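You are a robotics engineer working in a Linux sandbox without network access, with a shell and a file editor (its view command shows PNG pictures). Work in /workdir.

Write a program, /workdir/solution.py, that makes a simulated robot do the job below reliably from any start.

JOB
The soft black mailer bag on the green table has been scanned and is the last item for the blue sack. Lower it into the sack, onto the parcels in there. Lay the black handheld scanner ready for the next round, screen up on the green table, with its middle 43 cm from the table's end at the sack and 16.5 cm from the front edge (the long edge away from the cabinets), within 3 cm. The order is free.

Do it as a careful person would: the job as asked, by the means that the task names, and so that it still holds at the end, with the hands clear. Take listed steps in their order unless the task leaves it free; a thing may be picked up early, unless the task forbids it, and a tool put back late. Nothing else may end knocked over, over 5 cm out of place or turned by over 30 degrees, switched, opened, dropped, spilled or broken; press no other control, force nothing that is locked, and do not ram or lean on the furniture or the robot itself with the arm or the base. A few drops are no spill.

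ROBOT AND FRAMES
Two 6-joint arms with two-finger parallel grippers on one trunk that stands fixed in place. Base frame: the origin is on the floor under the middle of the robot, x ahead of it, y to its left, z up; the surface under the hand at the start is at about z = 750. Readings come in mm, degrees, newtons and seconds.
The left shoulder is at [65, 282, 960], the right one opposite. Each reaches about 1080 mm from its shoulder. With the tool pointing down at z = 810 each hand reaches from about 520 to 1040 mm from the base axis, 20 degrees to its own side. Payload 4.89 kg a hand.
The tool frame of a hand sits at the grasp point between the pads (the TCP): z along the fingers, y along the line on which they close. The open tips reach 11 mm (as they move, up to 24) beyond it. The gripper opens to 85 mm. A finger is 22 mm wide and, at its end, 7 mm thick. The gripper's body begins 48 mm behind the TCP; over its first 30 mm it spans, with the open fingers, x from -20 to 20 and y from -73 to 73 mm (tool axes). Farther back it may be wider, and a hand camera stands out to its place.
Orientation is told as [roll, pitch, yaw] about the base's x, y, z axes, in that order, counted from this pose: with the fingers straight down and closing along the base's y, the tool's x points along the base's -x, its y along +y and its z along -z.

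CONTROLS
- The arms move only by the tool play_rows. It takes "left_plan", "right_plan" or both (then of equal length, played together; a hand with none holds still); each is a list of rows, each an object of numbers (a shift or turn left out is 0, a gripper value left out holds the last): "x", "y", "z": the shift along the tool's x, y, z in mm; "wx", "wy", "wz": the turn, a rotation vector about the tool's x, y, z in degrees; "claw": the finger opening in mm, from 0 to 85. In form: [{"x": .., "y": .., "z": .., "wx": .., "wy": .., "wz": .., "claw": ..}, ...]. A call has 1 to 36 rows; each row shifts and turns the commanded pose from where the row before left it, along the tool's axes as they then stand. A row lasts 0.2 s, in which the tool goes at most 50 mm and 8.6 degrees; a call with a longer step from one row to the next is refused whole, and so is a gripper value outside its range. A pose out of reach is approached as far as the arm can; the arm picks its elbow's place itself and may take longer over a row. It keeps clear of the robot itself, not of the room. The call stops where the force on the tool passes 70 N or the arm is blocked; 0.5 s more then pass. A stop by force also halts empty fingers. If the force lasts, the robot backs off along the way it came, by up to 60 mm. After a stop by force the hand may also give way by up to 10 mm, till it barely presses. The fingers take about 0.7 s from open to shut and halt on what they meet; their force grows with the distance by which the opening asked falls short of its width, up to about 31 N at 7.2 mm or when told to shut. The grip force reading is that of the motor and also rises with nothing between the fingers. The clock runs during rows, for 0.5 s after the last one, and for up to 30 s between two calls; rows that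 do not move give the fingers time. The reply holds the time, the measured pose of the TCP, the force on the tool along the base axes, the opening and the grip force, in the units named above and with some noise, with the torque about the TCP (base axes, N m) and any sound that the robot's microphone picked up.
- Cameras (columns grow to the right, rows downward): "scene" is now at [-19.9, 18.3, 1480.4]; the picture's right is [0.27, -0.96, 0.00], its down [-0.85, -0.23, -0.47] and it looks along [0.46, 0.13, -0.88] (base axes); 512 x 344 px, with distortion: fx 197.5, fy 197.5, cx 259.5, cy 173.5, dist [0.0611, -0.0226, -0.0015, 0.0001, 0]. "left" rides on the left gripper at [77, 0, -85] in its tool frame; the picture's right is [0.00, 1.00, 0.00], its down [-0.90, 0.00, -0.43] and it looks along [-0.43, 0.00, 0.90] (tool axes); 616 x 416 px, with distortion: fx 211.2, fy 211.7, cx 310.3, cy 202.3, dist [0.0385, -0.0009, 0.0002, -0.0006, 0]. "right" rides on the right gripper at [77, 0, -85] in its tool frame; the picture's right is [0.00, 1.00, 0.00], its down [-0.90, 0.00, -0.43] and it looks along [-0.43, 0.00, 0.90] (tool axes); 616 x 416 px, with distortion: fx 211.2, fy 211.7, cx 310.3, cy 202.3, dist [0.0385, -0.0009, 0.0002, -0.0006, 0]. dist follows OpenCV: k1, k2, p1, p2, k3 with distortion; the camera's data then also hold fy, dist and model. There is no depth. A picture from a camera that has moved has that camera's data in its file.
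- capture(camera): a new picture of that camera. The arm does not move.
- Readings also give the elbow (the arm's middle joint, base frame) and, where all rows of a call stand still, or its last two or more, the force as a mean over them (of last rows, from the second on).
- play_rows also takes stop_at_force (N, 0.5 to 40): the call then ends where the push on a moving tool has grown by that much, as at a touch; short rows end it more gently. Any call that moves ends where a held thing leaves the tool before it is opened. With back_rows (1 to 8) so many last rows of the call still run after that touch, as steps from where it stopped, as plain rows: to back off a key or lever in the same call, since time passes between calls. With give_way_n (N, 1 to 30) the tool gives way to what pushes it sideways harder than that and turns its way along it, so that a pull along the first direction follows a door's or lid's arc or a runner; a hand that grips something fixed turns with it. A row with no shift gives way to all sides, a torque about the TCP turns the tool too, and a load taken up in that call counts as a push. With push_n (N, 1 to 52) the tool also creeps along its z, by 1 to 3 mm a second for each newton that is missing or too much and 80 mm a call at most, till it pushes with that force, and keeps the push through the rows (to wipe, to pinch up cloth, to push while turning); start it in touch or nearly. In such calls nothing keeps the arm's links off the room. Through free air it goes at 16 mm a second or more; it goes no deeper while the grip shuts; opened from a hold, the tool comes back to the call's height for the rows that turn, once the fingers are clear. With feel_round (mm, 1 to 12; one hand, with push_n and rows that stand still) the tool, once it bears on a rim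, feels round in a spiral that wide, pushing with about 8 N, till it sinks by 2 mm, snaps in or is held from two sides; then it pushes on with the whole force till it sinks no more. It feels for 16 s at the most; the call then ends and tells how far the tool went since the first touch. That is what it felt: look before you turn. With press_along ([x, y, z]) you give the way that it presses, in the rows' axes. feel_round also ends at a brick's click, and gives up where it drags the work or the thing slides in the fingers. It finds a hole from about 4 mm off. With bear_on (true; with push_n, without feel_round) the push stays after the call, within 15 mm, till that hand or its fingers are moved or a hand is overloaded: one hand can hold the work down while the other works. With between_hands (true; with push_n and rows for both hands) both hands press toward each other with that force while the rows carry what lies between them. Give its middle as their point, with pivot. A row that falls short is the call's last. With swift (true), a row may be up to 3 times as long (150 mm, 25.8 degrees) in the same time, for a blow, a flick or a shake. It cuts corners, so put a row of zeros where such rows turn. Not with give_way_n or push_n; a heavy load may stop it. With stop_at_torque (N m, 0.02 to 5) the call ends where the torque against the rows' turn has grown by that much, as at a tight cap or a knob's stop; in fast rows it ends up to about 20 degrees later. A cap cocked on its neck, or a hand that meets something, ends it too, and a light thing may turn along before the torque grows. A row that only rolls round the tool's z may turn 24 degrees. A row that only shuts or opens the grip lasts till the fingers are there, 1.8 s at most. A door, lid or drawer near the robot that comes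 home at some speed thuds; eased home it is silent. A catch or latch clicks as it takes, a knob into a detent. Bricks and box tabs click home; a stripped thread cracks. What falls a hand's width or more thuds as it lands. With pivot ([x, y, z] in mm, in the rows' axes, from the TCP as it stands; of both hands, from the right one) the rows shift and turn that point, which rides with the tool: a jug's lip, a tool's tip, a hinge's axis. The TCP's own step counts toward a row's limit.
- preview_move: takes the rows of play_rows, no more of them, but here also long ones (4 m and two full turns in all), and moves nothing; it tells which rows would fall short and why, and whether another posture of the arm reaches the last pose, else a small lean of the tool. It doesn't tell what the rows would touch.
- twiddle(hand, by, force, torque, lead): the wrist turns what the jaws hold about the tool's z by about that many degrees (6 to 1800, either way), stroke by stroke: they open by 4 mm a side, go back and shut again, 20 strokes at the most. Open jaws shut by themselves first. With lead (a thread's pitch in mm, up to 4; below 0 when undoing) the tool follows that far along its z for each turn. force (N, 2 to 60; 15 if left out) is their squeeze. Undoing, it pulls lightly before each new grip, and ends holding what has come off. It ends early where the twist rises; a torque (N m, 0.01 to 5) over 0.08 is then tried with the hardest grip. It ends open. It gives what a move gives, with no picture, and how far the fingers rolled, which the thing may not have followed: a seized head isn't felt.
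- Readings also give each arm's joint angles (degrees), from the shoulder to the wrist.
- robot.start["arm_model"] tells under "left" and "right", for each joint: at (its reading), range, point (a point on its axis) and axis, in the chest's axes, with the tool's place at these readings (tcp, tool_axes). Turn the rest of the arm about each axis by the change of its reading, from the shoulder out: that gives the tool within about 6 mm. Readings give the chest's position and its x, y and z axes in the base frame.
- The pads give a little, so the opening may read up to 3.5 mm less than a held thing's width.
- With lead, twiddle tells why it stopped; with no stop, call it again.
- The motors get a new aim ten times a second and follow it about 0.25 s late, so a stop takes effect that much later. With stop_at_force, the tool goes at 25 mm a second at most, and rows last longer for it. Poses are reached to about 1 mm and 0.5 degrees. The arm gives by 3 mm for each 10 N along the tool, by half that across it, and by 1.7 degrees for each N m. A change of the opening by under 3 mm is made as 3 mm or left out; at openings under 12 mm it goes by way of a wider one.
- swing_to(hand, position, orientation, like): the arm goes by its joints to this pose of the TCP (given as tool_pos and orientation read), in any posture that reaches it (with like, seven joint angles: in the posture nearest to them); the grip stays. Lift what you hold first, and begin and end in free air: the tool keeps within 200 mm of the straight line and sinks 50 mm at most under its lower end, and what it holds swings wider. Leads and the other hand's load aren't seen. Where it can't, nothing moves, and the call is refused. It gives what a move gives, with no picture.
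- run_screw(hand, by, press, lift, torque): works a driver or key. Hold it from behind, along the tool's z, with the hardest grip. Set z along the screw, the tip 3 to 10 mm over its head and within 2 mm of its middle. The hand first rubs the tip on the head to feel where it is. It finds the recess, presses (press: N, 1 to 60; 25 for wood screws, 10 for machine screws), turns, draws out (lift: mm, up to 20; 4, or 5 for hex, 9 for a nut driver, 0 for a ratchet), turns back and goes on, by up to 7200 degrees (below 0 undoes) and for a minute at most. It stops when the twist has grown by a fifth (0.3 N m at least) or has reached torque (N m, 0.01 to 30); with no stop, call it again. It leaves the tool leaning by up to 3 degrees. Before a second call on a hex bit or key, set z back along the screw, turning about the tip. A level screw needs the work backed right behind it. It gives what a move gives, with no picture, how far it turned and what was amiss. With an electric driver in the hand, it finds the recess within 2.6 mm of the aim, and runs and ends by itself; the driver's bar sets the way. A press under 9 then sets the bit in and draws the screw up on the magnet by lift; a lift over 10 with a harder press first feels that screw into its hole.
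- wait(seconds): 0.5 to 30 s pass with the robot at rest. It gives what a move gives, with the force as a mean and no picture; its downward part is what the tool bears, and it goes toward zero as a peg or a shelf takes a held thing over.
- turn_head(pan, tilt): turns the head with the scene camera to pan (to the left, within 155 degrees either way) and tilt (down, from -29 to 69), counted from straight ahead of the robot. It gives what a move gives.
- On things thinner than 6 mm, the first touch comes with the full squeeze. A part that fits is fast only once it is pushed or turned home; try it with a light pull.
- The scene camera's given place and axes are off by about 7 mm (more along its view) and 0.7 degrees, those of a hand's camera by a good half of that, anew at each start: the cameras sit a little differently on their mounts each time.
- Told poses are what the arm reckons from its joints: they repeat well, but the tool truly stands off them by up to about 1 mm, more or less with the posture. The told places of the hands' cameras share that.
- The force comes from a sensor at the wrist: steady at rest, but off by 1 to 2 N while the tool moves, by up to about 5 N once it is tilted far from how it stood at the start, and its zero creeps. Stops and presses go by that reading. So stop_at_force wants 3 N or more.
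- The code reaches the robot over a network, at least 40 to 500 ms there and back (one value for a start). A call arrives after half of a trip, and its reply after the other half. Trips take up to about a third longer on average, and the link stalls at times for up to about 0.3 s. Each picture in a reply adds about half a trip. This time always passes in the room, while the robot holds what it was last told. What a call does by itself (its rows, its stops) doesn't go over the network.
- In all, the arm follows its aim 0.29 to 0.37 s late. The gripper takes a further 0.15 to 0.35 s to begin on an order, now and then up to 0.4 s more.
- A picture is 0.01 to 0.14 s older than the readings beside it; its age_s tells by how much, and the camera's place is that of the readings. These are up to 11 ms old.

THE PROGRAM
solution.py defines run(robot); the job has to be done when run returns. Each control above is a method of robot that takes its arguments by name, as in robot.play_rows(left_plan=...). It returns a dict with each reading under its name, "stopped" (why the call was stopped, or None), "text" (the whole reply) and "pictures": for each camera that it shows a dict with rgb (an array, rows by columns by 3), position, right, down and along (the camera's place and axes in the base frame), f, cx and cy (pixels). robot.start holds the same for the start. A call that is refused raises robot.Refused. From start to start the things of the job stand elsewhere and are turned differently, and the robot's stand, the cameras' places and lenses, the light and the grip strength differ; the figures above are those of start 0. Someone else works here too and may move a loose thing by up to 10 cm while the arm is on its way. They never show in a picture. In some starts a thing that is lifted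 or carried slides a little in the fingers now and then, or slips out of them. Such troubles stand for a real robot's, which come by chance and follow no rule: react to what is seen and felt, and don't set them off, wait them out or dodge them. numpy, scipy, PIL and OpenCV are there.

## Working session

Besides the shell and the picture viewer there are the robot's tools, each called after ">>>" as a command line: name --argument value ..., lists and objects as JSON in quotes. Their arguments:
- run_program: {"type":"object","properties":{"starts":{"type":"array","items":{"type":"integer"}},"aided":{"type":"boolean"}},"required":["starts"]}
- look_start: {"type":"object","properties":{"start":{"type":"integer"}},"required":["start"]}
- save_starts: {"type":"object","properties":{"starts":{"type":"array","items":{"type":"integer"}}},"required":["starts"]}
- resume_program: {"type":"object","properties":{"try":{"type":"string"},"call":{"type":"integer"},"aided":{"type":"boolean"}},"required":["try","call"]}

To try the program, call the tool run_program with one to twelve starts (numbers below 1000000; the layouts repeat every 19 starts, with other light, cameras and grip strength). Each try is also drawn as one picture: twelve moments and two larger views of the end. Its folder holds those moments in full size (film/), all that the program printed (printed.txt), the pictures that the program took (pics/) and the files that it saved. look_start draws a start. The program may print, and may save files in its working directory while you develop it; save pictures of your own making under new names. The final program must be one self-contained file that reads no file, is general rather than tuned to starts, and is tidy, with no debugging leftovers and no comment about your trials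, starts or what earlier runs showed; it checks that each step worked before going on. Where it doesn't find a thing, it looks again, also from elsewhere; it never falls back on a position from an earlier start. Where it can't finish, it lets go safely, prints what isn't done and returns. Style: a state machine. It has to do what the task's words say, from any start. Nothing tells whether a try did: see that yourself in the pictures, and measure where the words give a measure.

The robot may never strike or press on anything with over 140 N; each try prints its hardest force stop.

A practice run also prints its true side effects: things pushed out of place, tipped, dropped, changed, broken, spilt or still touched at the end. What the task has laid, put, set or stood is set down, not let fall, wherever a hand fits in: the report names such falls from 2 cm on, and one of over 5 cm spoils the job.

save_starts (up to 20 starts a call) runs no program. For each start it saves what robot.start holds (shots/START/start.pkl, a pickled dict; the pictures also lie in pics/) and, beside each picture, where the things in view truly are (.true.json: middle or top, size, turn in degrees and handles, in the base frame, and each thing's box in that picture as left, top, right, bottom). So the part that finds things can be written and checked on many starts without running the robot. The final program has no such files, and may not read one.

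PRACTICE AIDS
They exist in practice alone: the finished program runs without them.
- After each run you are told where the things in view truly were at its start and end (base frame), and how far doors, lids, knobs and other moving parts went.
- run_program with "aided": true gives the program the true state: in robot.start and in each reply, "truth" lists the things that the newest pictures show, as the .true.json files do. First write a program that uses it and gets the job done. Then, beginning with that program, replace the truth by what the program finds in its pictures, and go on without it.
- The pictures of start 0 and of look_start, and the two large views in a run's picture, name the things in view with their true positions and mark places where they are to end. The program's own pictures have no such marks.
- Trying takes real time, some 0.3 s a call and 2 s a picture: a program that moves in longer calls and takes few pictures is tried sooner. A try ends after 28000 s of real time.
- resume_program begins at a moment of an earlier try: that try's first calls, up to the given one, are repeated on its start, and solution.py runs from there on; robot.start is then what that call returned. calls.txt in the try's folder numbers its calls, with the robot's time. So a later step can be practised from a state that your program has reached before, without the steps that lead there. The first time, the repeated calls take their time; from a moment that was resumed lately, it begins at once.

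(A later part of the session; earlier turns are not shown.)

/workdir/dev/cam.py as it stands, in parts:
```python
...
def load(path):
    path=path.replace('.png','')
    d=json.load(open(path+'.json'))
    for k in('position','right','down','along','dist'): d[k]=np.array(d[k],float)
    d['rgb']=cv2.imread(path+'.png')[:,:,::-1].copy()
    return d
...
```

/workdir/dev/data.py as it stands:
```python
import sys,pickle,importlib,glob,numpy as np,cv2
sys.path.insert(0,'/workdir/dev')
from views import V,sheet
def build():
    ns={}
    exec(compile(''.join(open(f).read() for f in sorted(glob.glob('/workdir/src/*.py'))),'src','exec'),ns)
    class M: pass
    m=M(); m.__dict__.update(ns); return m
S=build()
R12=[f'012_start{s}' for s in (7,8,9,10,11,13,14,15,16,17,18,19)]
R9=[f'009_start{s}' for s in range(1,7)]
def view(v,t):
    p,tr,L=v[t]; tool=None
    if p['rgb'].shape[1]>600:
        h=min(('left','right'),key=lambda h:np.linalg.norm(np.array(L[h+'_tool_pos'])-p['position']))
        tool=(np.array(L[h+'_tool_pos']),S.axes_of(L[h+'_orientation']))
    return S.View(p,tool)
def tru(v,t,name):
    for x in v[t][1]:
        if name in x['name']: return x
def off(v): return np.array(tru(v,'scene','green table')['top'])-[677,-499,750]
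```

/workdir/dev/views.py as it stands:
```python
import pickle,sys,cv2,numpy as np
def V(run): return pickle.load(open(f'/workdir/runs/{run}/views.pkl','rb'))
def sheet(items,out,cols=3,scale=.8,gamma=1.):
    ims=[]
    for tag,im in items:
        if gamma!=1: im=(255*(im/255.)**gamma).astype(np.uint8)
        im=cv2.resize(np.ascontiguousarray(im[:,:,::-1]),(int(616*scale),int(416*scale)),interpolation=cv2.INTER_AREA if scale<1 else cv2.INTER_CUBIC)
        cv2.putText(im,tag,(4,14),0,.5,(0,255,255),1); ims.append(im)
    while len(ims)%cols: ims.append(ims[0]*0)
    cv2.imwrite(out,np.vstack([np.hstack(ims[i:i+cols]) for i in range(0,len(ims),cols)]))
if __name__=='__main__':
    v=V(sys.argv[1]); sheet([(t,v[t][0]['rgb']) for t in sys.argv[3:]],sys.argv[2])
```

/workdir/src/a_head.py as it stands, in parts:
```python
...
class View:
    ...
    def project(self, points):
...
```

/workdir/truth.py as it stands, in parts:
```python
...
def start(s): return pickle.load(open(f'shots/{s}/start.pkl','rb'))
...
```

```bash
cd /workdir && python3 - <<'E'
import sys; sys.path.insert(0,'dev')
from data import *
import itertools
out=[]
for r in (R12[1],R12[6],R12[2]):
    v=V(r); ws=[view(v,t) for t in('front','table','s01','s02')]; w=ws[2]
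    m=np.max([x.light-x.table_colour[0] for x in ws],0)
    ims=[(255*(w.rgb/255)**.6).astype(np.uint8),np.dstack([np.clip(np.exp(m)*220,0,255).astype(np.uint8)]*3)]
    row=[]
    for im in ims:
        im=cv2.resize(im[205:325,170:450],None,fx=2.7,fy=2.7,interpolation=cv2.INTER_CUBIC)
        for s in(1,-1):
            for p in itertools.product((-11,11),(42.5*s,49.5*s),(11,-26)):
                u=(w.project(w.tool[0]+w.tool[1]@p)-[170,205]+.5)*2.7; cv2.circle(im,tuple(u.round().astype(int)),2,(255,0,0),-1)
        row.append(im)
    out.append(np.hstack(row)); print(r,(w.tool[1].T@(w.origin-w.tool[0])).round(1))
cv2.imwrite('/tmp/a.png',np.vstack(out)[:,:,::-1])
E
```

```text
012_start8 [ 76.9  -0.1 -84.5]
012_start14 [ 76.7   0.4 -84.8]
012_start9 [ 77.2  -0.4 -84.3]
```

View /tmp/a.png

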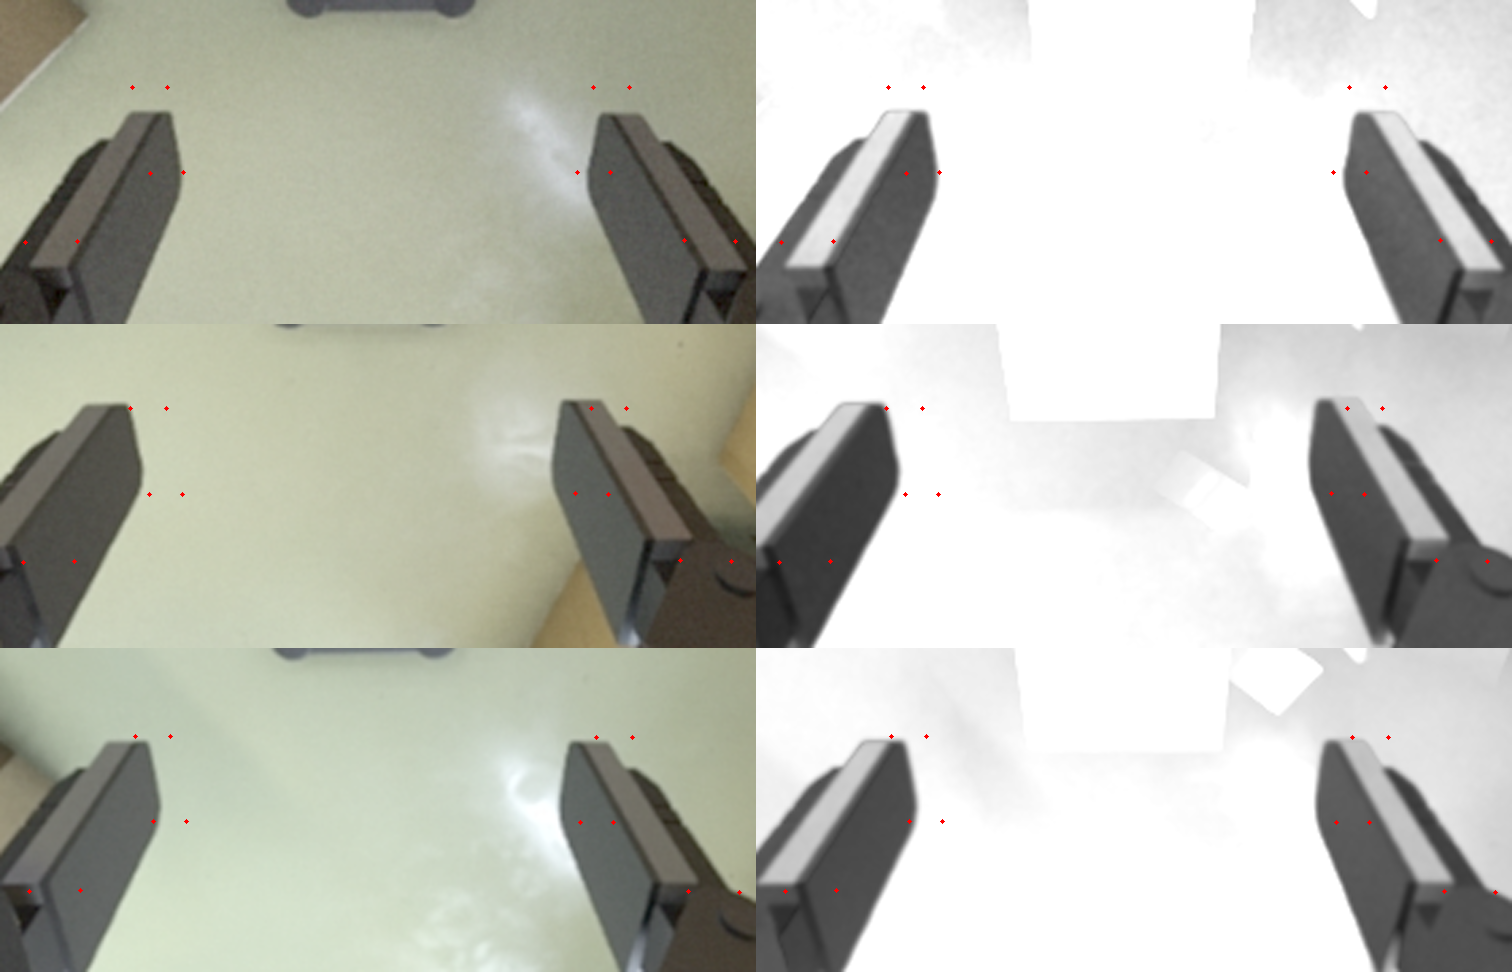

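```bash
cd /workdir; ls; ls src dev; cat src/a_head.py src/b_table.py
```

```text
dev
pics
runs
shots
solution.py
src
start0
truth.py
dev:
cam.py
data.py
e1.py
e10.py
e11.py
e12.py
e13.py
e2.py
e3.py
e4.py
e5.py
e6.py
e7.py
e8.py
e9.py
kin.py
lib.py
mont.py
search.py
t_mailer.py
t_sack.py
t_scan.py
t_shape.py
views.py

src:
a_head.py
b_table.py
c_mailer.py
d_sack.py
e_scanner.py
"""Lower the mailer bag into the sack, then lay the scanner at its place on the table.

Lengths are in mm and angles in degrees, in the base frame unless said otherwise.
"""
import itertools

import cv2
import numpy as np
from scipy import ndimage
from scipy.optimize import least_squares
from scipy.spatial.transform import Rotation

UP = np.array([0.0, 0.0, 1.0])
TABLE_Z = 750.0
SACK_Z, PILE_Z = 540.0, 230.0
GOAL_FROM_END, GOAL_FROM_FRONT = 430.0, 165.0

MAILER = np.array([192.0, 152.0, 33.0])
MAILER_SEAM, SEAM_DROOP, BULGE = np.array([215.0, 150.0, 0.0]), 4.0, 4.0
SCANNER = np.array([160.0, 80.0, 21.0])
SCREEN, SCREEN_OFFSET = np.array([104.0, 60.0]), 0.0

OPEN = 85.0
TOOL_DOWN = np.diag([-1.0, 1.0, -1.0])
CAMERA_IN_TOOL = np.array([77.0, 0.0, -85.0])
# Boxes (x, y and z range in the tool frame) that cover one half of the open gripper.
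GRIPPER_BOXES = (((-12, 12), (41, 52), (-30, 13)),
                 ((-19, 19), (30, 66), (-52, -25)),
                 ((-21, 21), (20, 76), (-88, -40)),
                 ((-39, 39), (0, 42), (-95, -60)))


# ---------------------------------------------------------------- geometry

def unit(v):
    v = np.asarray(v, float)
    return v / np.linalg.norm(v)


def heading(degrees):
    return np.array([np.cos(np.radians(degrees)), np.sin(np.radians(degrees)), 0.0])


def bearing(v):
    return np.degrees(np.arctan2(v[1], v[0]))


def at_height(point, z):
    return np.array([point[0], point[1], z], float)


def axes_from(z, y):
    """Tool axes (as columns) with the fingers along z, closing as nearly along y as can be."""
    z = unit(z)
    y = unit(y - z * np.dot(y, z))
    return np.column_stack([np.cross(y, z), y, z])


def axes_of(roll_pitch_yaw):
    return Rotation.from_euler("xyz", roll_pitch_yaw, degrees=True).as_matrix() @ TOOL_DOWN


def grid(centre, half_x, half_y, step, yaw=0.0):
    """Points of a level grid round centre, indexed [along heading(yaw), across it]."""
    a, b = (np.arange(-round(h / step), round(h / step) + 1) * step for h in (half_x, half_y))
    return centre + a[:, None, None] * heading(yaw) + b[None, :, None] * heading(yaw + 90)


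def disc(radius):
    return cv2.getStructuringElement(cv2.MORPH_ELLIPSE, (2 * radius + 1, 2 * radius + 1))


def opened(mask, radius):
    return cv2.morphologyEx(mask.astype(np.uint8), cv2.MORPH_OPEN, disc(radius)) > 0


def closed(mask, radius):
    return cv2.morphologyEx(mask.astype(np.uint8), cv2.MORPH_CLOSE, disc(radius)) > 0


def blobs(mask, least):
    """The connected parts of a mask that have at least so many cells, largest first."""
    labels, _ = ndimage.label(mask)
    sizes = np.bincount(labels.ravel())[1:]
    return [labels == k + 1 for k in np.argsort(-sizes) if sizes[k] >= least]


def rectangle(points):
    """Middle, yaw of the long side, length and width of the least rectangle round level points."""
    middle, (a, b), angle = cv2.minAreaRect(points[:, :2].astype(np.float32))
    return at_height(middle, points[0, 2]), angle if a >= b else angle + 90, max(a, b), min(a, b)


# ---------------------------------------------------------------- pictures

class View:
    """A picture with its camera. Colours are logarithms, so that exposure drops out."""

    def __init__(self, picture, tool=None):
        self.origin = np.array(picture["position"], float)
        self.axes = np.array([picture["right"], picture["down"], picture["along"]], float)
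        self.focal = np.array([picture["f"], picture.get("fy", picture["f"])], float)
        self.centre = np.array([picture["cx"], picture["cy"]], float)
        self.dist = np.array(picture.get("dist", np.zeros(5)), float)
        self.tool = tool
        self.rgb = np.asarray(picture["rgb"], np.float32)
        logs = np.log(cv2.GaussianBlur(self.rgb, (0, 0), 0.8) + 4)
        self.light = logs[..., 1]
        self.yellow = logs[..., 1] - logs[..., 2]
        self.green = logs[..., 1] - logs[..., 0]
        self.seen = ~self.gripper_mask() if tool else np.ones(self.light.shape, bool)
        self.table_colour = self.colour_of_table()

    def project(self, points):
        q = (np.asarray(points, float) - self.origin) @ self.axes.T
        x, y = np.moveaxis(np.clip(q[..., :2] / np.maximum(q[..., 2:], 1e-3), -2.2, 2.2), -1, 0)
        k1, k2, p1, p2, k3 = self.dist
        r2 = x * x + y * y
        bounded = np.minimum(r2, 3.4)
        radial = 1 + bounded * (k1 + bounded * (k2 + bounded * k3))
        u = x * radial + 2 * p1 * x * y + p2 * (r2 + 2 * x * x)
        v = y * radial + p1 * (r2 + 2 * y * y) + 2 * p2 * x * y
        return np.where(q[..., 2:] > 1, np.stack([u, v], -1) * self.focal + self.centre, -999.0)

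    def on_plane(self, pixels, z):
        """Where the rays of these pixels (column, row) meet the level plane at height z."""
        matrix = np.array([[self.focal[0], 0, self.centre[0]], [0, self.focal[1], self.centre[1]], [0, 0, 1]])
        flat = cv2.undistortPoints(np.ascontiguousarray(pixels, float).reshape(-1, 1, 2), matrix, self.dist)[:, 0]
        rays = np.column_stack([flat, np.ones(len(flat))]) @ self.axes
        return self.origin + rays * ((z - self.origin[2]) / np.minimum(rays[:, 2:], -1e-3))

    def sample(self, image, points, outside=0.0):
        """The image's values where these points show."""
        pixels = self.project(points)
        return ndimage.map_coordinates(np.asarray(image, np.float32), [pixels[..., 1], pixels[..., 0]],
                                       order=1, cval=outside)

    def shows(self, mask, points):
        return self.sample(mask, points) > 0.5

    def gripper_mask(self):
        position, axes = self.tool
        mask = np.zeros(self.light.shape, np.uint8)
        for box, side in itertools.product(GRIPPER_BOXES, (1, -1)):
            corners = np.array(list(itertools.product(*box))) * [1, side, 1]
            pixels = self.project(position + corners @ axes.T)
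            cv2.fillConvexPoly(mask, cv2.convexHull(pixels[pixels[:, 0] > -999].astype(np.int32)), 1)
        return cv2.dilate(mask, disc(9)) > 0

    def colour_of_table(self):
        """Median colour of the greenish pixels on the work surface ahead of the robot."""
        greenish = (self.seen & (self.yellow > 0.08) & (self.yellow < 0.42) & (self.green > -0.05)
                    & (self.green < 0.2) & (self.light > np.log(55)))
        points = grid(np.array([700.0, -150.0, TABLE_Z]), 330, 330, 10)
        points = points[self.shows(greenish, points)]
        channels = (self.light, self.yellow, self.green)
        if len(points) < 60:
            return [np.median(c[self.seen]) for c in channels]
        return [np.median(self.sample(c, points)) for c in channels]

    def bare(self, slack=0.11):
        """Pixels that have the table top's colour."""
        light, yellow, green = self.table_colour
        return (self.seen & (self.light > light - 0.8) & (self.yellow > yellow - slack)
                & (self.yellow < yellow + 0.17) & (self.green > green - 0.08) & (self.green < green + 0.12))

    def black(self):
        darkness = self.table_colour[0] - self.light
        return (darkness > np.where(self.yellow > 0.4, 1.35, 0.85)) & (self.yellow > -0.35)

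    def blue(self):
        return self.seen & (self.yellow < -0.33) & (self.green > 0.25)


# ---------------------------------------------------------------- finding the table

class Table:
    """The table top, told by the corner of its front edge and its end at the sack."""

    def __init__(self, corner, yaw):
        self.corner, self.yaw = corner, yaw
        self.inward, self.lengthwise = heading(yaw), heading(yaw - 90)

    def point(self, from_front, from_end, height=0.0):
        return self.corner + from_front * self.inward + from_end * self.lengthwise + height * UP

    def margin(self, points):
        """How far the points lie inside the front edge and the end."""
        offset = points - self.corner
        return np.minimum(offset @ self.inward, offset @ self.lengthwise)


def edge_maps(view, points, step, gap):
    """How much each point of a grid looks like the table's front edge and like its end."""
    layers = np.array([view.sample(c, points) for c in (0.35 * view.light, view.yellow, view.green)])
    seen, bare = view.shows(view.seen, points), view.sample(view.bare(0.2), points)
    shift, maps = max(1, round(gap / step)), []
    for across, way in ((0, 1), (1, -1)):
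        def inside(a, steps=shift):
            return np.roll(a, -way * steps, across - 2)
        smooth = ndimage.uniform_filter1d(layers, round(30 / step), axis=2 - across)
        jump = inside(smooth) - inside(smooth, -shift)
        jump[1] *= np.where(jump[1] > 0, 1.0, 0.3)
        contrast = np.linalg.norm(jump, axis=0)
        known = inside(seen) & inside(seen, -shift)
        maps.append((contrast / (contrast + 0.1) * inside(bare, 2 * shift) * known, known))
    return maps


def fit_table(views, guess, span, step, yaws, gap):
    """The best table corner within span of the guess, and the weaker edge's clarity (0 to 1)."""
    run, best = round(500 / step), (None, 0.0)
    for yaw in yaws:
        middle = guess + 250 * (heading(yaw) - heading(yaw + 90))
        points = grid(middle, span + 265, span + 265, step, yaw)
        maps = np.sum([edge_maps(v, points, step, gap) for v in views], axis=0).astype(float)
        front = ndimage.uniform_filter1d(maps[0], run, axis=2, origin=(run - 1) // 2, mode="constant")
        end = ndimage.uniform_filter1d(maps[1], run, axis=1, origin=-(run // 2), mode="constant")
        front, end = (m[0] / np.maximum(m[1], 0.5) for m in (front, end))
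        score = np.sqrt(np.maximum(front * end, 0)) * (np.abs(points - guess).max(axis=-1) <= span)
        cell = np.unravel_index(score.argmax(), score.shape)
        if score[cell] > best[1]:
            best = Table(points[cell], yaw), score[cell]
    return best


def rough_table(view):
    return fit_table([view], np.array([400.0, 200.0, TABLE_Z]), 300, 6, np.arange(-24, 25, 2), 9)


def exact_table(views, rough):
    return fit_table(views, rough.corner, 60, 2.5, rough.yaw + np.arange(-4, 4.1, 0.5), 5)
```

```bash
cd /workdir; cat src/c_mailer.py src/d_sack.py src/e_scanner.py
```

```text
# ---------------------------------------------------------------- finding the mailer

class Mailer:
    """The mailer as a pillow: its middle, and its long, short and upward axes as columns."""

    SIGNS = np.array([[1, 1, 0], [-1, 1, 0], [-1, -1, 0], [1, -1, 0]])
    PER_SIDE = 14

    def __init__(self, middle, axes):
        self.middle, self.axes = middle, axes

    def corners(self, size=MAILER):
        return self.middle + (self.SIGNS * size / 2) @ self.axes.T

    def seam(self):
        """Points along the seam that runs round the bag, and the seam's direction at each."""
        corners = self.corners(MAILER_SEAM) - SEAM_DROOP * self.axes[:, 2]
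        sides = np.roll(corners, -1, axis=0) - corners
        share = np.linspace(0.12, 0.88, self.PER_SIDE)[:, None]
        return (np.vstack([c + share * s for c, s in zip(corners, sides)]),
                np.repeat(sides, self.PER_SIDE, axis=0))

    def moved(self, change):
        """Shifted by change[:3] and turned by change[3:], in mm at 100 mm from the middle."""
        return Mailer(self.middle + change[:3], Rotation.from_rotvec(change[3:] / 100).as_matrix() @ self.axes)


class Outline:
    """The black shapes in a view, as each pixel's distance from their border (below 0 inside)."""

    def __init__(self, view):
        self.view = view
        self.mask = opened(ndimage.binary_fill_holes(closed(view.black() & view.seen, 3)), 2)
        self.distance = ndimage.distance_transform_edt(~self.mask) - ndimage.distance_transform_edt(self.mask)
        self.seen = ndimage.binary_erosion(view.seen, iterations=4)

    def misfit(self, mailer):
        """How far (mm) the mailer's contour lies outside the black shape, along its seam."""
        points, along = mailer.seam()
        ray = points - self.view.origin
        outward = np.cross(ray, along)
        slant = (outward / np.linalg.norm(outward, axis=1, keepdims=True)) @ mailer.axes[:, 2]
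        mm_per_pixel = ray @ self.view.axes[2] / self.view.focal[0]
        return self.view.sample(self.distance, points) * mm_per_pixel + BULGE * np.maximum(slant, 0)


def guess_mailer(outlines, table):
    """A level first guess: the height at which the views' black shapes overlap as a mailer would."""
    best, step = (None, 0.6), 5
    for height in range(15, 220, 10):
        points = grid(table.point(350, 300, height), 400, 400, step, table.yaw)
        seen = np.array([o.view.shows(o.view.seen, points) for o in outlines])
        black = np.array([o.view.shows(o.mask, points) for o in outlines])
        agreed = (black.sum(0) >= 2) & (black | ~seen).all(0) & (table.margin(points) > -70)
        for blob in blobs(opened(agreed, 4), 0.4 * MAILER[0] * MAILER[1] / step ** 2):
            middle, yaw, length, width = rectangle(points[blob])
            fill = blob.sum() * step ** 2 / max(length, MAILER_SEAM[0]) / max(width, MAILER_SEAM[1])
            if fill > best[1]:
                best = Mailer(middle, np.column_stack([heading(yaw), heading(yaw + 90), UP])), fill
    return best[0]


def fit_mailer(outlines, mailer, stiffness=(0, 0, 0, 3, 3, 0)):
    """The pose that fits the outlines best, and the share of the visible seam that lies on them."""
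    for tolerance in (10.0, 5.0):
        seen = [o.view.shows(o.seen, mailer.seam()[0]) for o in outlines]

        def misfits(change):
            return np.concatenate([o.misfit(mailer.moved(change))[s] for o, s in zip(outlines, seen)])

        def residuals(change):
            return np.r_[tolerance * np.arctan(misfits(change) / tolerance), change * stiffness]

        def slopes(change):
            return np.column_stack([residuals(change + d) - residuals(change - d) for d in 0.5 * np.eye(6)])

        change = least_squares(residuals, np.zeros(6), slopes, x_scale=10.0, max_nfev=25).x
        close = np.abs(misfits(change)) < 9
        mailer = mailer.moved(change)
    return mailer, close.mean() if len(close) > 24 else 0.0


# ---------------------------------------------------------------- finding the sack and the parcels in it

def pixels_of(mask):
    return np.argwhere(mask)[:, ::-1]


def find_sack(view, table):
    """Rough middle of the largest blue thing of a sack's size beyond the table's end."""
    for blob in blobs(opened(view.blue(), 2), 600):
        points = view.on_plane(pixels_of(blob)[::3], SACK_Z)
        middle, (_, _, length, width) = np.median(points, axis=0), rectangle(points)
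        if 100 < (table.corner - middle) @ table.lengthwise < 700 and width > 250 and length < 1300:
            return middle
    return None


def find_pile(view, near):
    """Middle of the parcels that show against the sack's blue within a sack's radius of near."""
    step = 4
    points = grid(at_height(near, PILE_Z), 320, 320, step)
    plain = view.shows(view.seen & (view.yellow > -0.05), points)
    walls = closed(view.shows(view.yellow < -0.3, points), 2)
    for blob in blobs(opened(closed(plain, 10), 3), (150 / step) ** 2):
        middle, _, length, _ = rectangle(points[blob])
        hull = cv2.fillConvexPoly(np.zeros(blob.shape, np.uint8), cv2.convexHull(pixels_of(blob)), 1)
        ring = (cv2.dilate(hull, disc(14)) > 0) & ~(cv2.dilate(hull, disc(8)) > 0)
        if length < 520 and walls[ring].mean() > 0.6:
            return middle
    return None


def height_map(views, middle, step=4):
    """Points on the pile's top round middle, by matching the views, and which of them are sure."""
    heights = np.arange(80.0, 480.0, 6)
    flat = grid(at_height(middle, 0), 200, 200, step)
    costs = []
    for z in heights:
        layers = np.array([v.sample(v.light, flat + z * UP, np.nan) for v in views])
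        known = np.isfinite(layers).all(0)
        layers = np.nan_to_num(layers)
        weight = np.maximum(ndimage.gaussian_filter(known * 1.0, 3), 1e-3)
        detail = known * (layers - ndimage.gaussian_filter(layers * known, (0, 3, 3)) / weight)
        clash = ndimage.gaussian_filter(detail.var(0), 2.5)
        texture = ndimage.gaussian_filter((detail ** 2).mean(0), 2.5)
        costs.append(np.where(known, (clash + 1e-4) / (texture + 1e-4), 1.0))
    costs = np.array(costs)
    points = flat + heights[costs.argmin(0)][..., None] * UP
    return points, costs.min(0) < 0.5


def landing_spot(views, middle, yaw):
    """Where near the pile's middle the parcels offer the most even bed of the mailer's size, or None."""
    points, sure = height_map(views, middle)
    sure &= np.mean([v.sample(v.yellow, points) for v in views], axis=0) > -0.45
    best = None, 0.35
    for centre in grid(middle, 120, 120, 6).reshape(-1, 3):
        offset = (points - centre) @ np.column_stack([heading(yaw), heading(yaw + 90)])
        bed = (np.abs(offset) < 0.53 * MAILER[:2]).all(axis=-1)
        if sure[bed].mean() < 0.4:
            continue
        z = points[bed & sure][:, 2]
        terms = np.column_stack([np.ones(len(z)), offset[bed & sure]])
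        plane = np.array([np.median(z), 0, 0])
        for tolerance in (35, 20, 12):
            weight = 1 / (1 + ((z - terms @ plane) / tolerance) ** 4)
            plane = np.linalg.lstsq(terms * weight[:, None], z * weight, rcond=None)[0]
        above = z - terms @ plane
        evenness = (np.exp(-(above / 15) ** 2).sum() - np.sum(above > 25)) / max(bed.sum(), 1900)
        score = evenness - (np.linalg.norm((centre - middle)[:2]) / 400) ** 2
        if score > best[1] and np.linalg.norm(plane[1:]) < 0.45:
            best = at_height(centre, plane[0]), score
    return best


# ---------------------------------------------------------------- finding the scanner

class Scanner:
    """The scanner lying screen up: its middle on the table, and the way from its key to its top."""

    def __init__(self, middle, yaw):
        self.middle, self.yaw = at_height(middle, TABLE_Z), yaw

    def covers(self, points, margin):
        offset = (points - self.middle) @ np.column_stack([heading(self.yaw), heading(self.yaw + 90)])
        return (np.abs(offset) < SCANNER[:2] / 2 + margin).all(axis=-1)


def find_scanner(view, table):
    """A lit screen of the scanner's size in a black case on the table, or None."""
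    top = TABLE_Z + SCANNER[2]
    level = np.exp(view.table_colour[0])
    red, _, blue = np.moveaxis(view.rgb, -1, 0)
    azure = view.seen & (blue > min(1.1 * level, 200)) & (blue - red > 35) & (view.green > 0.12)
    best = None, 0.55
    for blob in blobs(opened(closed(azure, 2), 1), 40)[:12]:
        near = np.median(view.on_plane(pixels_of(blob), top), axis=0)
        if table.margin(near) < 0 or np.linalg.norm(near - view.origin) > 1500:
            continue
        points = grid(near, 120, 120, 1)
        glow = view.sample(blue, points)
        lit = opened(closed(glow > 0.6 * np.median(blue[blob]), 1), 2)
        for screen in blobs(lit, 0.6 * SCREEN.prod()):
            middle, yaw, length, width = rectangle(points[screen])
            if np.abs(np.array([length, width]) / SCREEN - 1).max() > 0.22:
                continue
            face = grid(middle, 70, 36, 2, yaw)
            case = ~(np.abs(grid(np.zeros(3), 70, 36, 2)[..., :2]) < SCREEN / 2 + 3).all(axis=-1)
            score = np.mean(view.sample(blue, face)[case] < 0.5 * np.median(blue[blob]))
            keys = [view.sample(red - blue, grid(middle - way * 58 * heading(yaw), 8, 10, 1, yaw)).mean()
                    for way in (1, -1)]
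            if score > best[1] and abs(keys[0] - keys[1]) > 6:
                yaw += 0 if keys[0] > keys[1] else 180
                best = Scanner(middle - SCREEN_OFFSET * heading(yaw), yaw), score
                DBG.append((length, width, score, keys))
    return best[0]


DBG = []
```

```bash
cd /workdir; cat dev/lib.py dev/kin.py dev/data.py; cat dev/e13.py
```

```text
import numpy as np, cv2, pickle
from scipy.spatial.transform import Rotation as Rot
R0=np.diag([-1.,1.,-1.])
def rot_of(rpy): return Rot.from_euler('xyz',rpy,degrees=True).as_matrix()@R0
def rpy_of(R): return Rot.from_matrix(R@R0.T).as_euler('xyz',degrees=True)
def rows_between(p0,Ra,p1,Rb,step=45.,turn=8.,claw=None):
    p0=np.array(p0,float);p1=np.array(p1,float)
    rv=Rot.from_matrix(Ra.T@Rb).as_rotvec()
    n=max(1,int(np.ceil(max(np.linalg.norm(p1-p0)/step,np.degrees(np.linalg.norm(rv))/turn))))
    rows=[];R=Ra
    for i in range(n):
        d=R.T@(p1-p0)/n; w=np.degrees(rv)/n
        r=dict(x=d[0],y=d[1],z=d[2],wx=w[0],wy=w[1],wz=w[2])
        r={k:float(v) for k,v in r.items()}
        if claw is not None: r['claw']=claw
        rows.append(r); R=R@Rot.from_rotvec(rv/n).as_matrix()
    return rows
class Bot:
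    def __init__(s,robot): s.r=robot; s.last=robot.start; s.log=[]
    def pose(s,h): return np.array(s.last[h+'_tool_pos']),rot_of(s.last[h+'_orientation'])
    def upd(s,rep,tag=''):
        s.last={**s.last,**rep}; return rep
    def show(s,h,tag=''):
        L=s.last
        print(tag,'t',L['time_s'],h,L[h+'_tool_pos'],L[h+'_orientation'],'F',L[h+'_contact_force'],'T',L[h+'_torque'],'gap',L[h+'_finger_gap'],'grip',L[h+'_grip_force'],'q',L[h+'_joint angles'],'stop',L.get('stopped'))
    def go(s,h,p,R=None,step=45.,turn=8.,claw=None,tag='',**kw):
        p0,Ra=s.pose(h)
        if R is None: R=Ra
        rows=rows_between(p0,Ra,p,R,step,turn,claw)
        for i in range(0,len(rows),36):
            rep=s.upd(s.r.play_rows(**{h+'_plan':rows[i:i+36]},**kw))
            if rep['stopped']: break
        s.show(h,tag); return rep
    def claw(s,h,w,tag=''):
        rep=s.upd(s.r.play_rows(**{h+'_plan':[{'claw':w}]})); s.show(h,tag); return rep
    def snap(s,c):
        rep=s.upd(s.r.capture(camera=c)); return rep['pictures'][c]
def frame(z,y):
    z=np.array(z,float);z/=np.linalg.norm(z);y=np.array(y,float);y-=z*(y@z);y/=np.linalg.norm(y)
    return np.c_[np.cross(y,z),y,z]
def tr(rep,*names):
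    for t in rep.get('truth',[]):
        if any(n in t['name'] for n in names): print('   TRUE',{k:v for k,v in t.items() if k!='box'})
import numpy as np,pickle
from scipy.spatial.transform import Rotation as Rot
class Kin:
    def __init__(s,m,chest=(0,0,960)):
        s.m=m; s.at=np.array(m['at']); s.P=np.array(m['point'])+chest; s.A=np.array(m['axis']); s.tcp=np.array(m['tcp'])+chest; s.R=np.array(m['tool_axes']).T
        s.J=[0,1,3,4,5,6]; s.rng=np.array(m['range'])
    def fk(s,q):
        R=np.eye(3);t=np.zeros(3);pts=[];ax=[]
        for j in s.J:
            pts.append(R@s.P[j]+t); ax.append(R@s.A[j])
            Q=Rot.from_rotvec(s.A[j]*np.radians(q[j]-s.at[j])).as_matrix()
            t=t+R@(s.P[j]-Q@s.P[j]); R=R@Q
        return R@s.tcp+t,R@s.R,np.array(pts),np.array(ax)
    def ik(s,p,R,q0,it=60):
        q=np.array(q0,float)
        for i in range(it):
            pp,RR,pts,ax=s.fk(q)
            e=np.r_[p-pp,200*Rot.from_matrix(R@RR.T).as_rotvec()]
            if np.linalg.norm(e)<.05: break
            J=np.r_[np.cross(ax,pp-pts).T,200*ax.T]
            dq=J.T@np.linalg.solve(J@J.T+25*np.eye(6),e)
            dq*=min(1,.3/np.abs(dq).max())
            q[s.J]+=np.degrees(dq); q=np.clip(q,s.rng[:,0],s.rng[:,1])
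        return q,np.linalg.norm(e)
st=pickle.load(open('/workdir/shots/0/start.pkl','rb'))
KL=Kin(st['arm_model']['left']);KR=Kin(st['arm_model']['right'])
import sys,pickle,importlib,glob,numpy as np,cv2
sys.path.insert(0,'/workdir/dev')
from views import V,sheet
def build():
    ns={}
    exec(compile(''.join(open(f).read() for f in sorted(glob.glob('/workdir/src/*.py'))),'src','exec'),ns)
    class M: pass
    m=M(); m.__dict__.update(ns); return m
S=build()
R12=[f'012_start{s}' for s in (7,8,9,10,11,13,14,15,16,17,18,19)]
R9=[f'009_start{s}' for s in range(1,7)]
def view(v,t):
    p,tr,L=v[t]; tool=None
    if p['rgb'].shape[1]>600:
        h=min(('left','right'),key=lambda h:np.linalg.norm(np.array(L[h+'_tool_pos'])-p['position']))
        tool=(np.array(L[h+'_tool_pos']),S.axes_of(L[h+'_orientation']))
    return S.View(p,tool)
def tru(v,t,name):
    for x in v[t][1]:
        if name in x['name']: return x
def off(v): return np.array(tru(v,'scene','green table')['top'])-[677,-499,750]
def tilt(phi,yaw=92):
    u=np.array([np.cos(np.radians(yaw)),np.sin(np.radians(yaw)),0]); s,c=np.sin(np.radians(phi)),np.cos(np.radians(phi))
    return frame(u*s+[0,0,-c],u*c+[0,0,s])
def run(robot):
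    b=Bot(robot); b.show=lambda *a:None
    o=np.round((np.array(robot.start['left_tool_pos'])-[740,462,680])/50)*50; o[2]=0
    def snap(tag):
        st=b.last.get('stopped'); b.snap('left'); L=b.last
        for t in L['truth']:
            if 'mailer' in t['name']:
                cs=np.array(t['corners'])-o
                print(tag,np.round(L['left_tool_pos']-o).astype(int),round(L['left_orientation'][0]),'F',L['left_contact_force'],(np.array(t['centre'])-o).astype(int),cs[cs[:,1].argmin()].astype(int),bool(st))
    u=np.array([np.cos(np.radians(92)),np.sin(np.radians(92)),0]); C=o+[733,485,0]
    def P(s,z): return C+s*u+[0,0,z]
    b.go('left',P(-25,480),tilt(35),step=15)
    b.go('left',P(-25,400),stop_at_force=3); z0=b.last['left_tool_pos'][2]
    b.go('left',P(-55,z0-40),tilt(40),step=8)
    b.go('left',P(-90,z0-100),tilt(38),step=8)
    b.claw('left',60); snap('open')
    b.go('left',P(-108,z0-165),tilt(22),step=8,stop_at_force=4); snap('low'); z1=b.last['left_tool_pos'][2]
    b.claw('left',85)
    b.go('left',P(-125,z1+5),tilt(20),step=8); snap('b')
    b.go('left',P(-125,z1+90),tilt(10),step=15)
    b.go('left',P(-60,z0+100),tilt(0),step=25); snap('d')
    b.go('left',o+[780,460,1000],tilt(0))
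```

```bash
cd /workdir; cat dev/e10.py; cat dev/t_scan.py dev/views.py; ls runs; python3 -c "
import pickle
st=pickle.load(open('shots/0/start.pkl','rb'))
print(st.keys()); print(st['arm_model']['right']); print(st['pictures'].keys()); print({k:v for k,v in st['pictures']['right'].items() if k!='rgb'})"
```

```text
def R_(lean,yaw=53):
    a=np.array([np.cos(np.radians(yaw)),np.sin(np.radians(yaw)),0]); s,c=np.sin(np.radians(lean)),np.cos(np.radians(lean))
    z=a*s+[0,0,-c]; x=a*c+[0,0,s]
    return np.c_[x,np.cross(z,x),z],a
def tilt(phi,yaw=95):
    u=np.array([np.cos(np.radians(yaw)),np.sin(np.radians(yaw)),0]); s,c=np.sin(np.radians(phi)),np.cos(np.radians(phi))
    return frame(u*s+[0,0,-c],u*c+[0,0,s])
def run(robot):
    b=Bot(robot); W={}; pics={}; b.show=lambda *a:None; carry=[None]
    def note(tag=''):
        for t in b.last.get('truth',[]):
            o=W.get(t['name']); W[t['name']]=t
            if o and 'centre' in t and 'key' not in t['name'] and 'sack' not in t['name'] and not (carry[0] and carry[0] in t['name']) and np.linalg.norm(np.subtract(o['centre'],t['centre']))>4: print('MOVED',tag,b.last['time_s'],t['name'],o['centre'],'->',t['centre'],t.get('yaw'),t.get('corners'))
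    def snap(c,tag):
        p=b.snap(c); note(tag); pics[tag]=(p,b.last['truth'],{k:v for k,v in b.last.items() if k.endswith(('_pos','orientation','gap','force','torque'))})
    def look(h,cam,pitch,tag,roll=0):
        R=rot_of([roll,pitch,0]); b.go(h,np.array(cam)-R@[77,0,-85],R,tag=tag); snap(h,tag)
    def save(): pickle.dump(pics,open('views.pkl','wb'))
    note()
    b.go('left',[620,400,1100]); b.go('right',[560,-330,1100])
    b.upd(robot.turn_head(pan=5,tilt=52)); snap('scene','scene')
    o=np.array(W['green table']['top'])-[677,-499,750]
    look('right',o+[450,-250,1200],5,'front')
    look('left',o+[460,130,1200],5,'end')
    m=np.array(W['black mailer bag']['centre'])
    look('left',[m[0]+60,m[1]+170,1130],10,'side',roll=-10)
    look('left',o+[780,476,1000],5,'sack')
    for k,d in enumerate([(730,420,700),(730,540,700),(790,480,700)]): look('left',o+d,5,'in%d'%k)
    b.go('left',o+[780,450,950],rot_of([0,0,0]))
    def lost(rep): return rep['stopped'] and 'left the tool' in rep['stopped']
    def mailer():
        look('right',[m[0]-40,m[1]-130,1200],5,'m0')
        M=W['black mailer bag']; c=np.array(max(M['corners'],key=lambda p:p[1])); d=np.array(M['centre'])-c; d[2]=0; d/=np.linalg.norm(d)
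        R=frame(d,[0,0,1])
        b.go('left',c-150*d+[0,0,130],frame(d-[0,0,1],d+[0,0,1])); snap('left','m1')
        b.go('left',c-50*d,R); snap('right','m2')
        b.go('left',c+24*d,R,step=15); snap('right','m3')
        b.claw('left',0); carry[0]='mailer'
        u=np.array([np.cos(np.radians(95)),np.sin(np.radians(95)),0]); C=o+[738,482,0]
        def P(s,z): return C+s*u+[0,0,z]
        for k,(p,Q,st) in enumerate([(c+24*d+[0,0,55],R,15),(o+[690,400,930],R,25),(o+[770,470,900],frame([0,0,-1],d),25),(o+[790,470,900],tilt(0),25),(P(-20,680),tilt(15),25),(P(-25,480),tilt(35),15)]):
            rep=b.go('left',p,Q,step=st,tag='carry')
            if k in(0,3,5): snap('left','c%d'%k)
            if lost(rep):
                b.upd(robot.wait(seconds=1)); snap('scene','lost'); snap('right','lostr'); snap('left','lostl'); print('LOST mailer',k,b.last['time_s'],b.last['left_tool_pos'],W['black mailer bag']); 
                b.go('left',o+[780,450,1000],rot_of([0,0,0]),claw=85); look('left',o+[460,130,1200],5,'lost1'); look('left',[m[0]+60,m[1]+170,1130],10,'lost2',roll=-10); return
        b.go('left',P(-25,400),stop_at_force=3); z0=b.last['left_tool_pos'][2]
        b.go('left',P(-55,z0-40),tilt(40),step=8)
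        b.go('left',P(-92,z0-105),tilt(40),step=8)
        b.claw('left',60)
        b.go('left',P(-100,z0-125),tilt(35),step=8)
        b.go('left',P(-115,z0-125),tilt(20),step=8,claw=85)
        b.go('left',P(-115,z0-90),tilt(15),step=8)
        b.go('left',P(-60,z0+100),tilt(0),step=25)
        look('left',o+[790,480,700],5,'laid'); print('touch',z0)
        b.go('left',o+[780,460,1000],tilt(0))
    def scanner(n):
        carry[0]=None
        if not n: look('right',o+[640,-150,1200],5,'table')
        for k in range(3):
            c=np.array(W['handheld scanner']['centre']); yaw=W['handheld scanner']['yaw']+90; lean=45 if np.hypot(c[0]-60,c[1]+420)>925 else 0
            R,a=R_(lean,yaw); g=c-25*a; g[2]=770
            b.go('right',g-[130,50,25][k]*R[:,2]-(20*a if k==0 else 0),R,claw=85); snap('right','s%d%d'%(n,k+1))
        goal=o+[473,-235,750]
        b.go('right',g,R,stop_at_force=5); b.claw('right',0); snap('right','s%d4'%n); carry[0]='scanner'
        R2,a2=R_(lean,90 if lean else yaw)
        for k,(p,Q) in enumerate([(g+[0,0,30],R),(o+[730,-200,800],R2),(goal-25*a2+[0,0,50],R2)]):
            rep=b.go('right',p,Q,step=20,tag='carry')
            if lost(rep): b.upd(robot.wait(seconds=1)); snap('right','slost'); print('LOST scanner',k,b.last['time_s'],b.last['right_tool_pos'],W['handheld scanner']); b.go('right',b.pose('right')[0]+[0,0,60],claw=85); return False
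        snap('right','held')
        b.go('right',goal-25*a2+[0,0,10],R2,stop_at_force=4)
        b.claw('right',85); p,_=b.pose('right')
        b.go('right',p+[0,0,150],R2,step=20); snap('right','send'); return True
    mailer(); save()
    for n in range(3):
        if scanner(n): break
    save()
    print('END',W['black mailer bag']['centre']-o,W['handheld scanner']['centre']-o)
import sys,time; sys.path.insert(0,'dev')
from data import *
E={}
for r in R9+R12:
    v=V(r); o=off(v); T=S.Table(o+[338,205,750],-4); line=[]
    for t in ('scene','table','s01','s02','s03','s1','s2','s3','send'):
        if t not in v: continue
        w=view(v,t); sc=S.find_scanner(w,T); tr=tru(v,t,'handheld')
        if sc is None or tr is None: line.append(f'{t}:--'); continue
        a=S.heading(tr['yaw']+90); e=sc.middle-tr['centre']; d=(sc.yaw-tr['yaw']-90+180)%360-180
        line.append(f"{t}:{e@a:.0f},{e@np.cross(S.UP,a):.0f},{d:.0f}"); E.setdefault(t,[]).append((e@a,)+tuple(S.DBG[-1][:3])+(abs(S.DBG[-1][3][0]-S.DBG[-1][3][1]),))
    print(r,' '.join(line))
for t,x in E.items(): print(t,np.median(x,0).round(1),np.min(x,0).round(1),np.max(x,0).round(1))
import pickle,sys,cv2,numpy as np
def V(run): return pickle.load(open(f'/workdir/runs/{run}/views.pkl','rb'))
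def sheet(items,out,cols=3,scale=.8,gamma=1.):
    ims=[]
    for tag,im in items:
        if gamma!=1: im=(255*(im/255.)**gamma).astype(np.uint8)
        im=cv2.resize(np.ascontiguousarray(im[:,:,::-1]),(int(616*scale),int(416*scale)),interpolation=cv2.INTER_AREA if scale<1 else cv2.INTER_CUBIC)
        cv2.putText(im,tag,(4,14),0,.5,(0,255,255),1); ims.append(im)
    while len(ims)%cols: ims.append(ims[0]*0)
    cv2.imwrite(out,np.vstack([np.hstack(ims[i:i+cols]) for i in range(0,len(ims),cols)]))
if __name__=='__main__':
    v=V(sys.argv[1]); sheet([(t,v[t][0]['rgb']) for t in sys.argv[3:]],sys.argv[2])
002_start0
003_start0
004_start0
005_start0
006_start0
007_start0
008_start0
008_start12
009_start1
009_start2
009_start3
009_start4
009_start5
009_start6
010_start6
011_start6
012_start10
012_start11
012_start13
012_start14
012_start15
012_start16
012_start17
012_start18
012_start19
012_start7
012_start8
012_start9
013_start13
014_start13
015_start13
016_start10
017_start17
dict_keys(['stopped', 'text', 'time_s', 'left_tool_pos', 'left_orientation', 'left_contact_force', 'left_torque', 'left_finger_gap', 'left_grip_force', 'left_joint angles', 'left_elbow', 'right_tool_pos', 'right_orientation', 'right_contact_force', 'right_torque', 'right_finger_gap', 'right_grip_force', 'right_joint angles', 'right_elbow', 'chest position', 'chest axes', 'head pan, tilt', 'pictures', 'arm_model'])
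{'at': [3.15, 15.06, 0.0, 89.24, 104.33, 90.03, 3.16], 'range': [[-170.0, 170.0], [-95.0, 112.0], [0.0, 0.0], [2.0, 164.0], [-66.0, 273.0], [-170.0, 170.0], [-175.0, 175.0]], 'point': [[60.0, -420.0, 0.0], [52.4, -282.2, 0.0], [52.4, -282.2, 0.0], [169.9, -406.9, 410.4], [549.2, -386.1, 313.5], [542.2, -259.3, 313.5], [642.1, -253.8, 213.6]], 'axis': [[0.0, 0.0, 1.0], [-0.0549, 0.9985, 0.0], [0.0, 0.0, 0.0], [-0.0549, 0.9985, 0.0], [0.0549, -0.9985, 0.0], [-0.9985, -0.0549, -0.0005], [0.0005, -0.0005, -1.0]], 'slides': [False, False, False, False, False, False, False], 'tcp': [642.2, -253.9, 71.5], 'tool_axes': [[-1.0, 0.0002, -0.0005], [0.0002, 1.0, -0.0005], [0.0005, -0.0005, -1.0]]}
dict_keys(['scene', 'right', 'left'])
{'position': array([ 565. , -253.7, 1116.2]), 'right': array([9.0e-04, 1.0e+00, 1.2e-03]), 'down': array([ 0.9035, -0.0013,  0.4287]), 'along': array([ 4.287e-01,  7.000e-04, -9.035e-01]), 'f': 211.2, 'cx': 310.3, 'cy': 202.3, 'fy': 211.7, 'dist': array([ 0.0385, -0.0009,  0.0002, -0.0006,  0.    ]), 'model': 'radial', 'age_s': 0.035}
```

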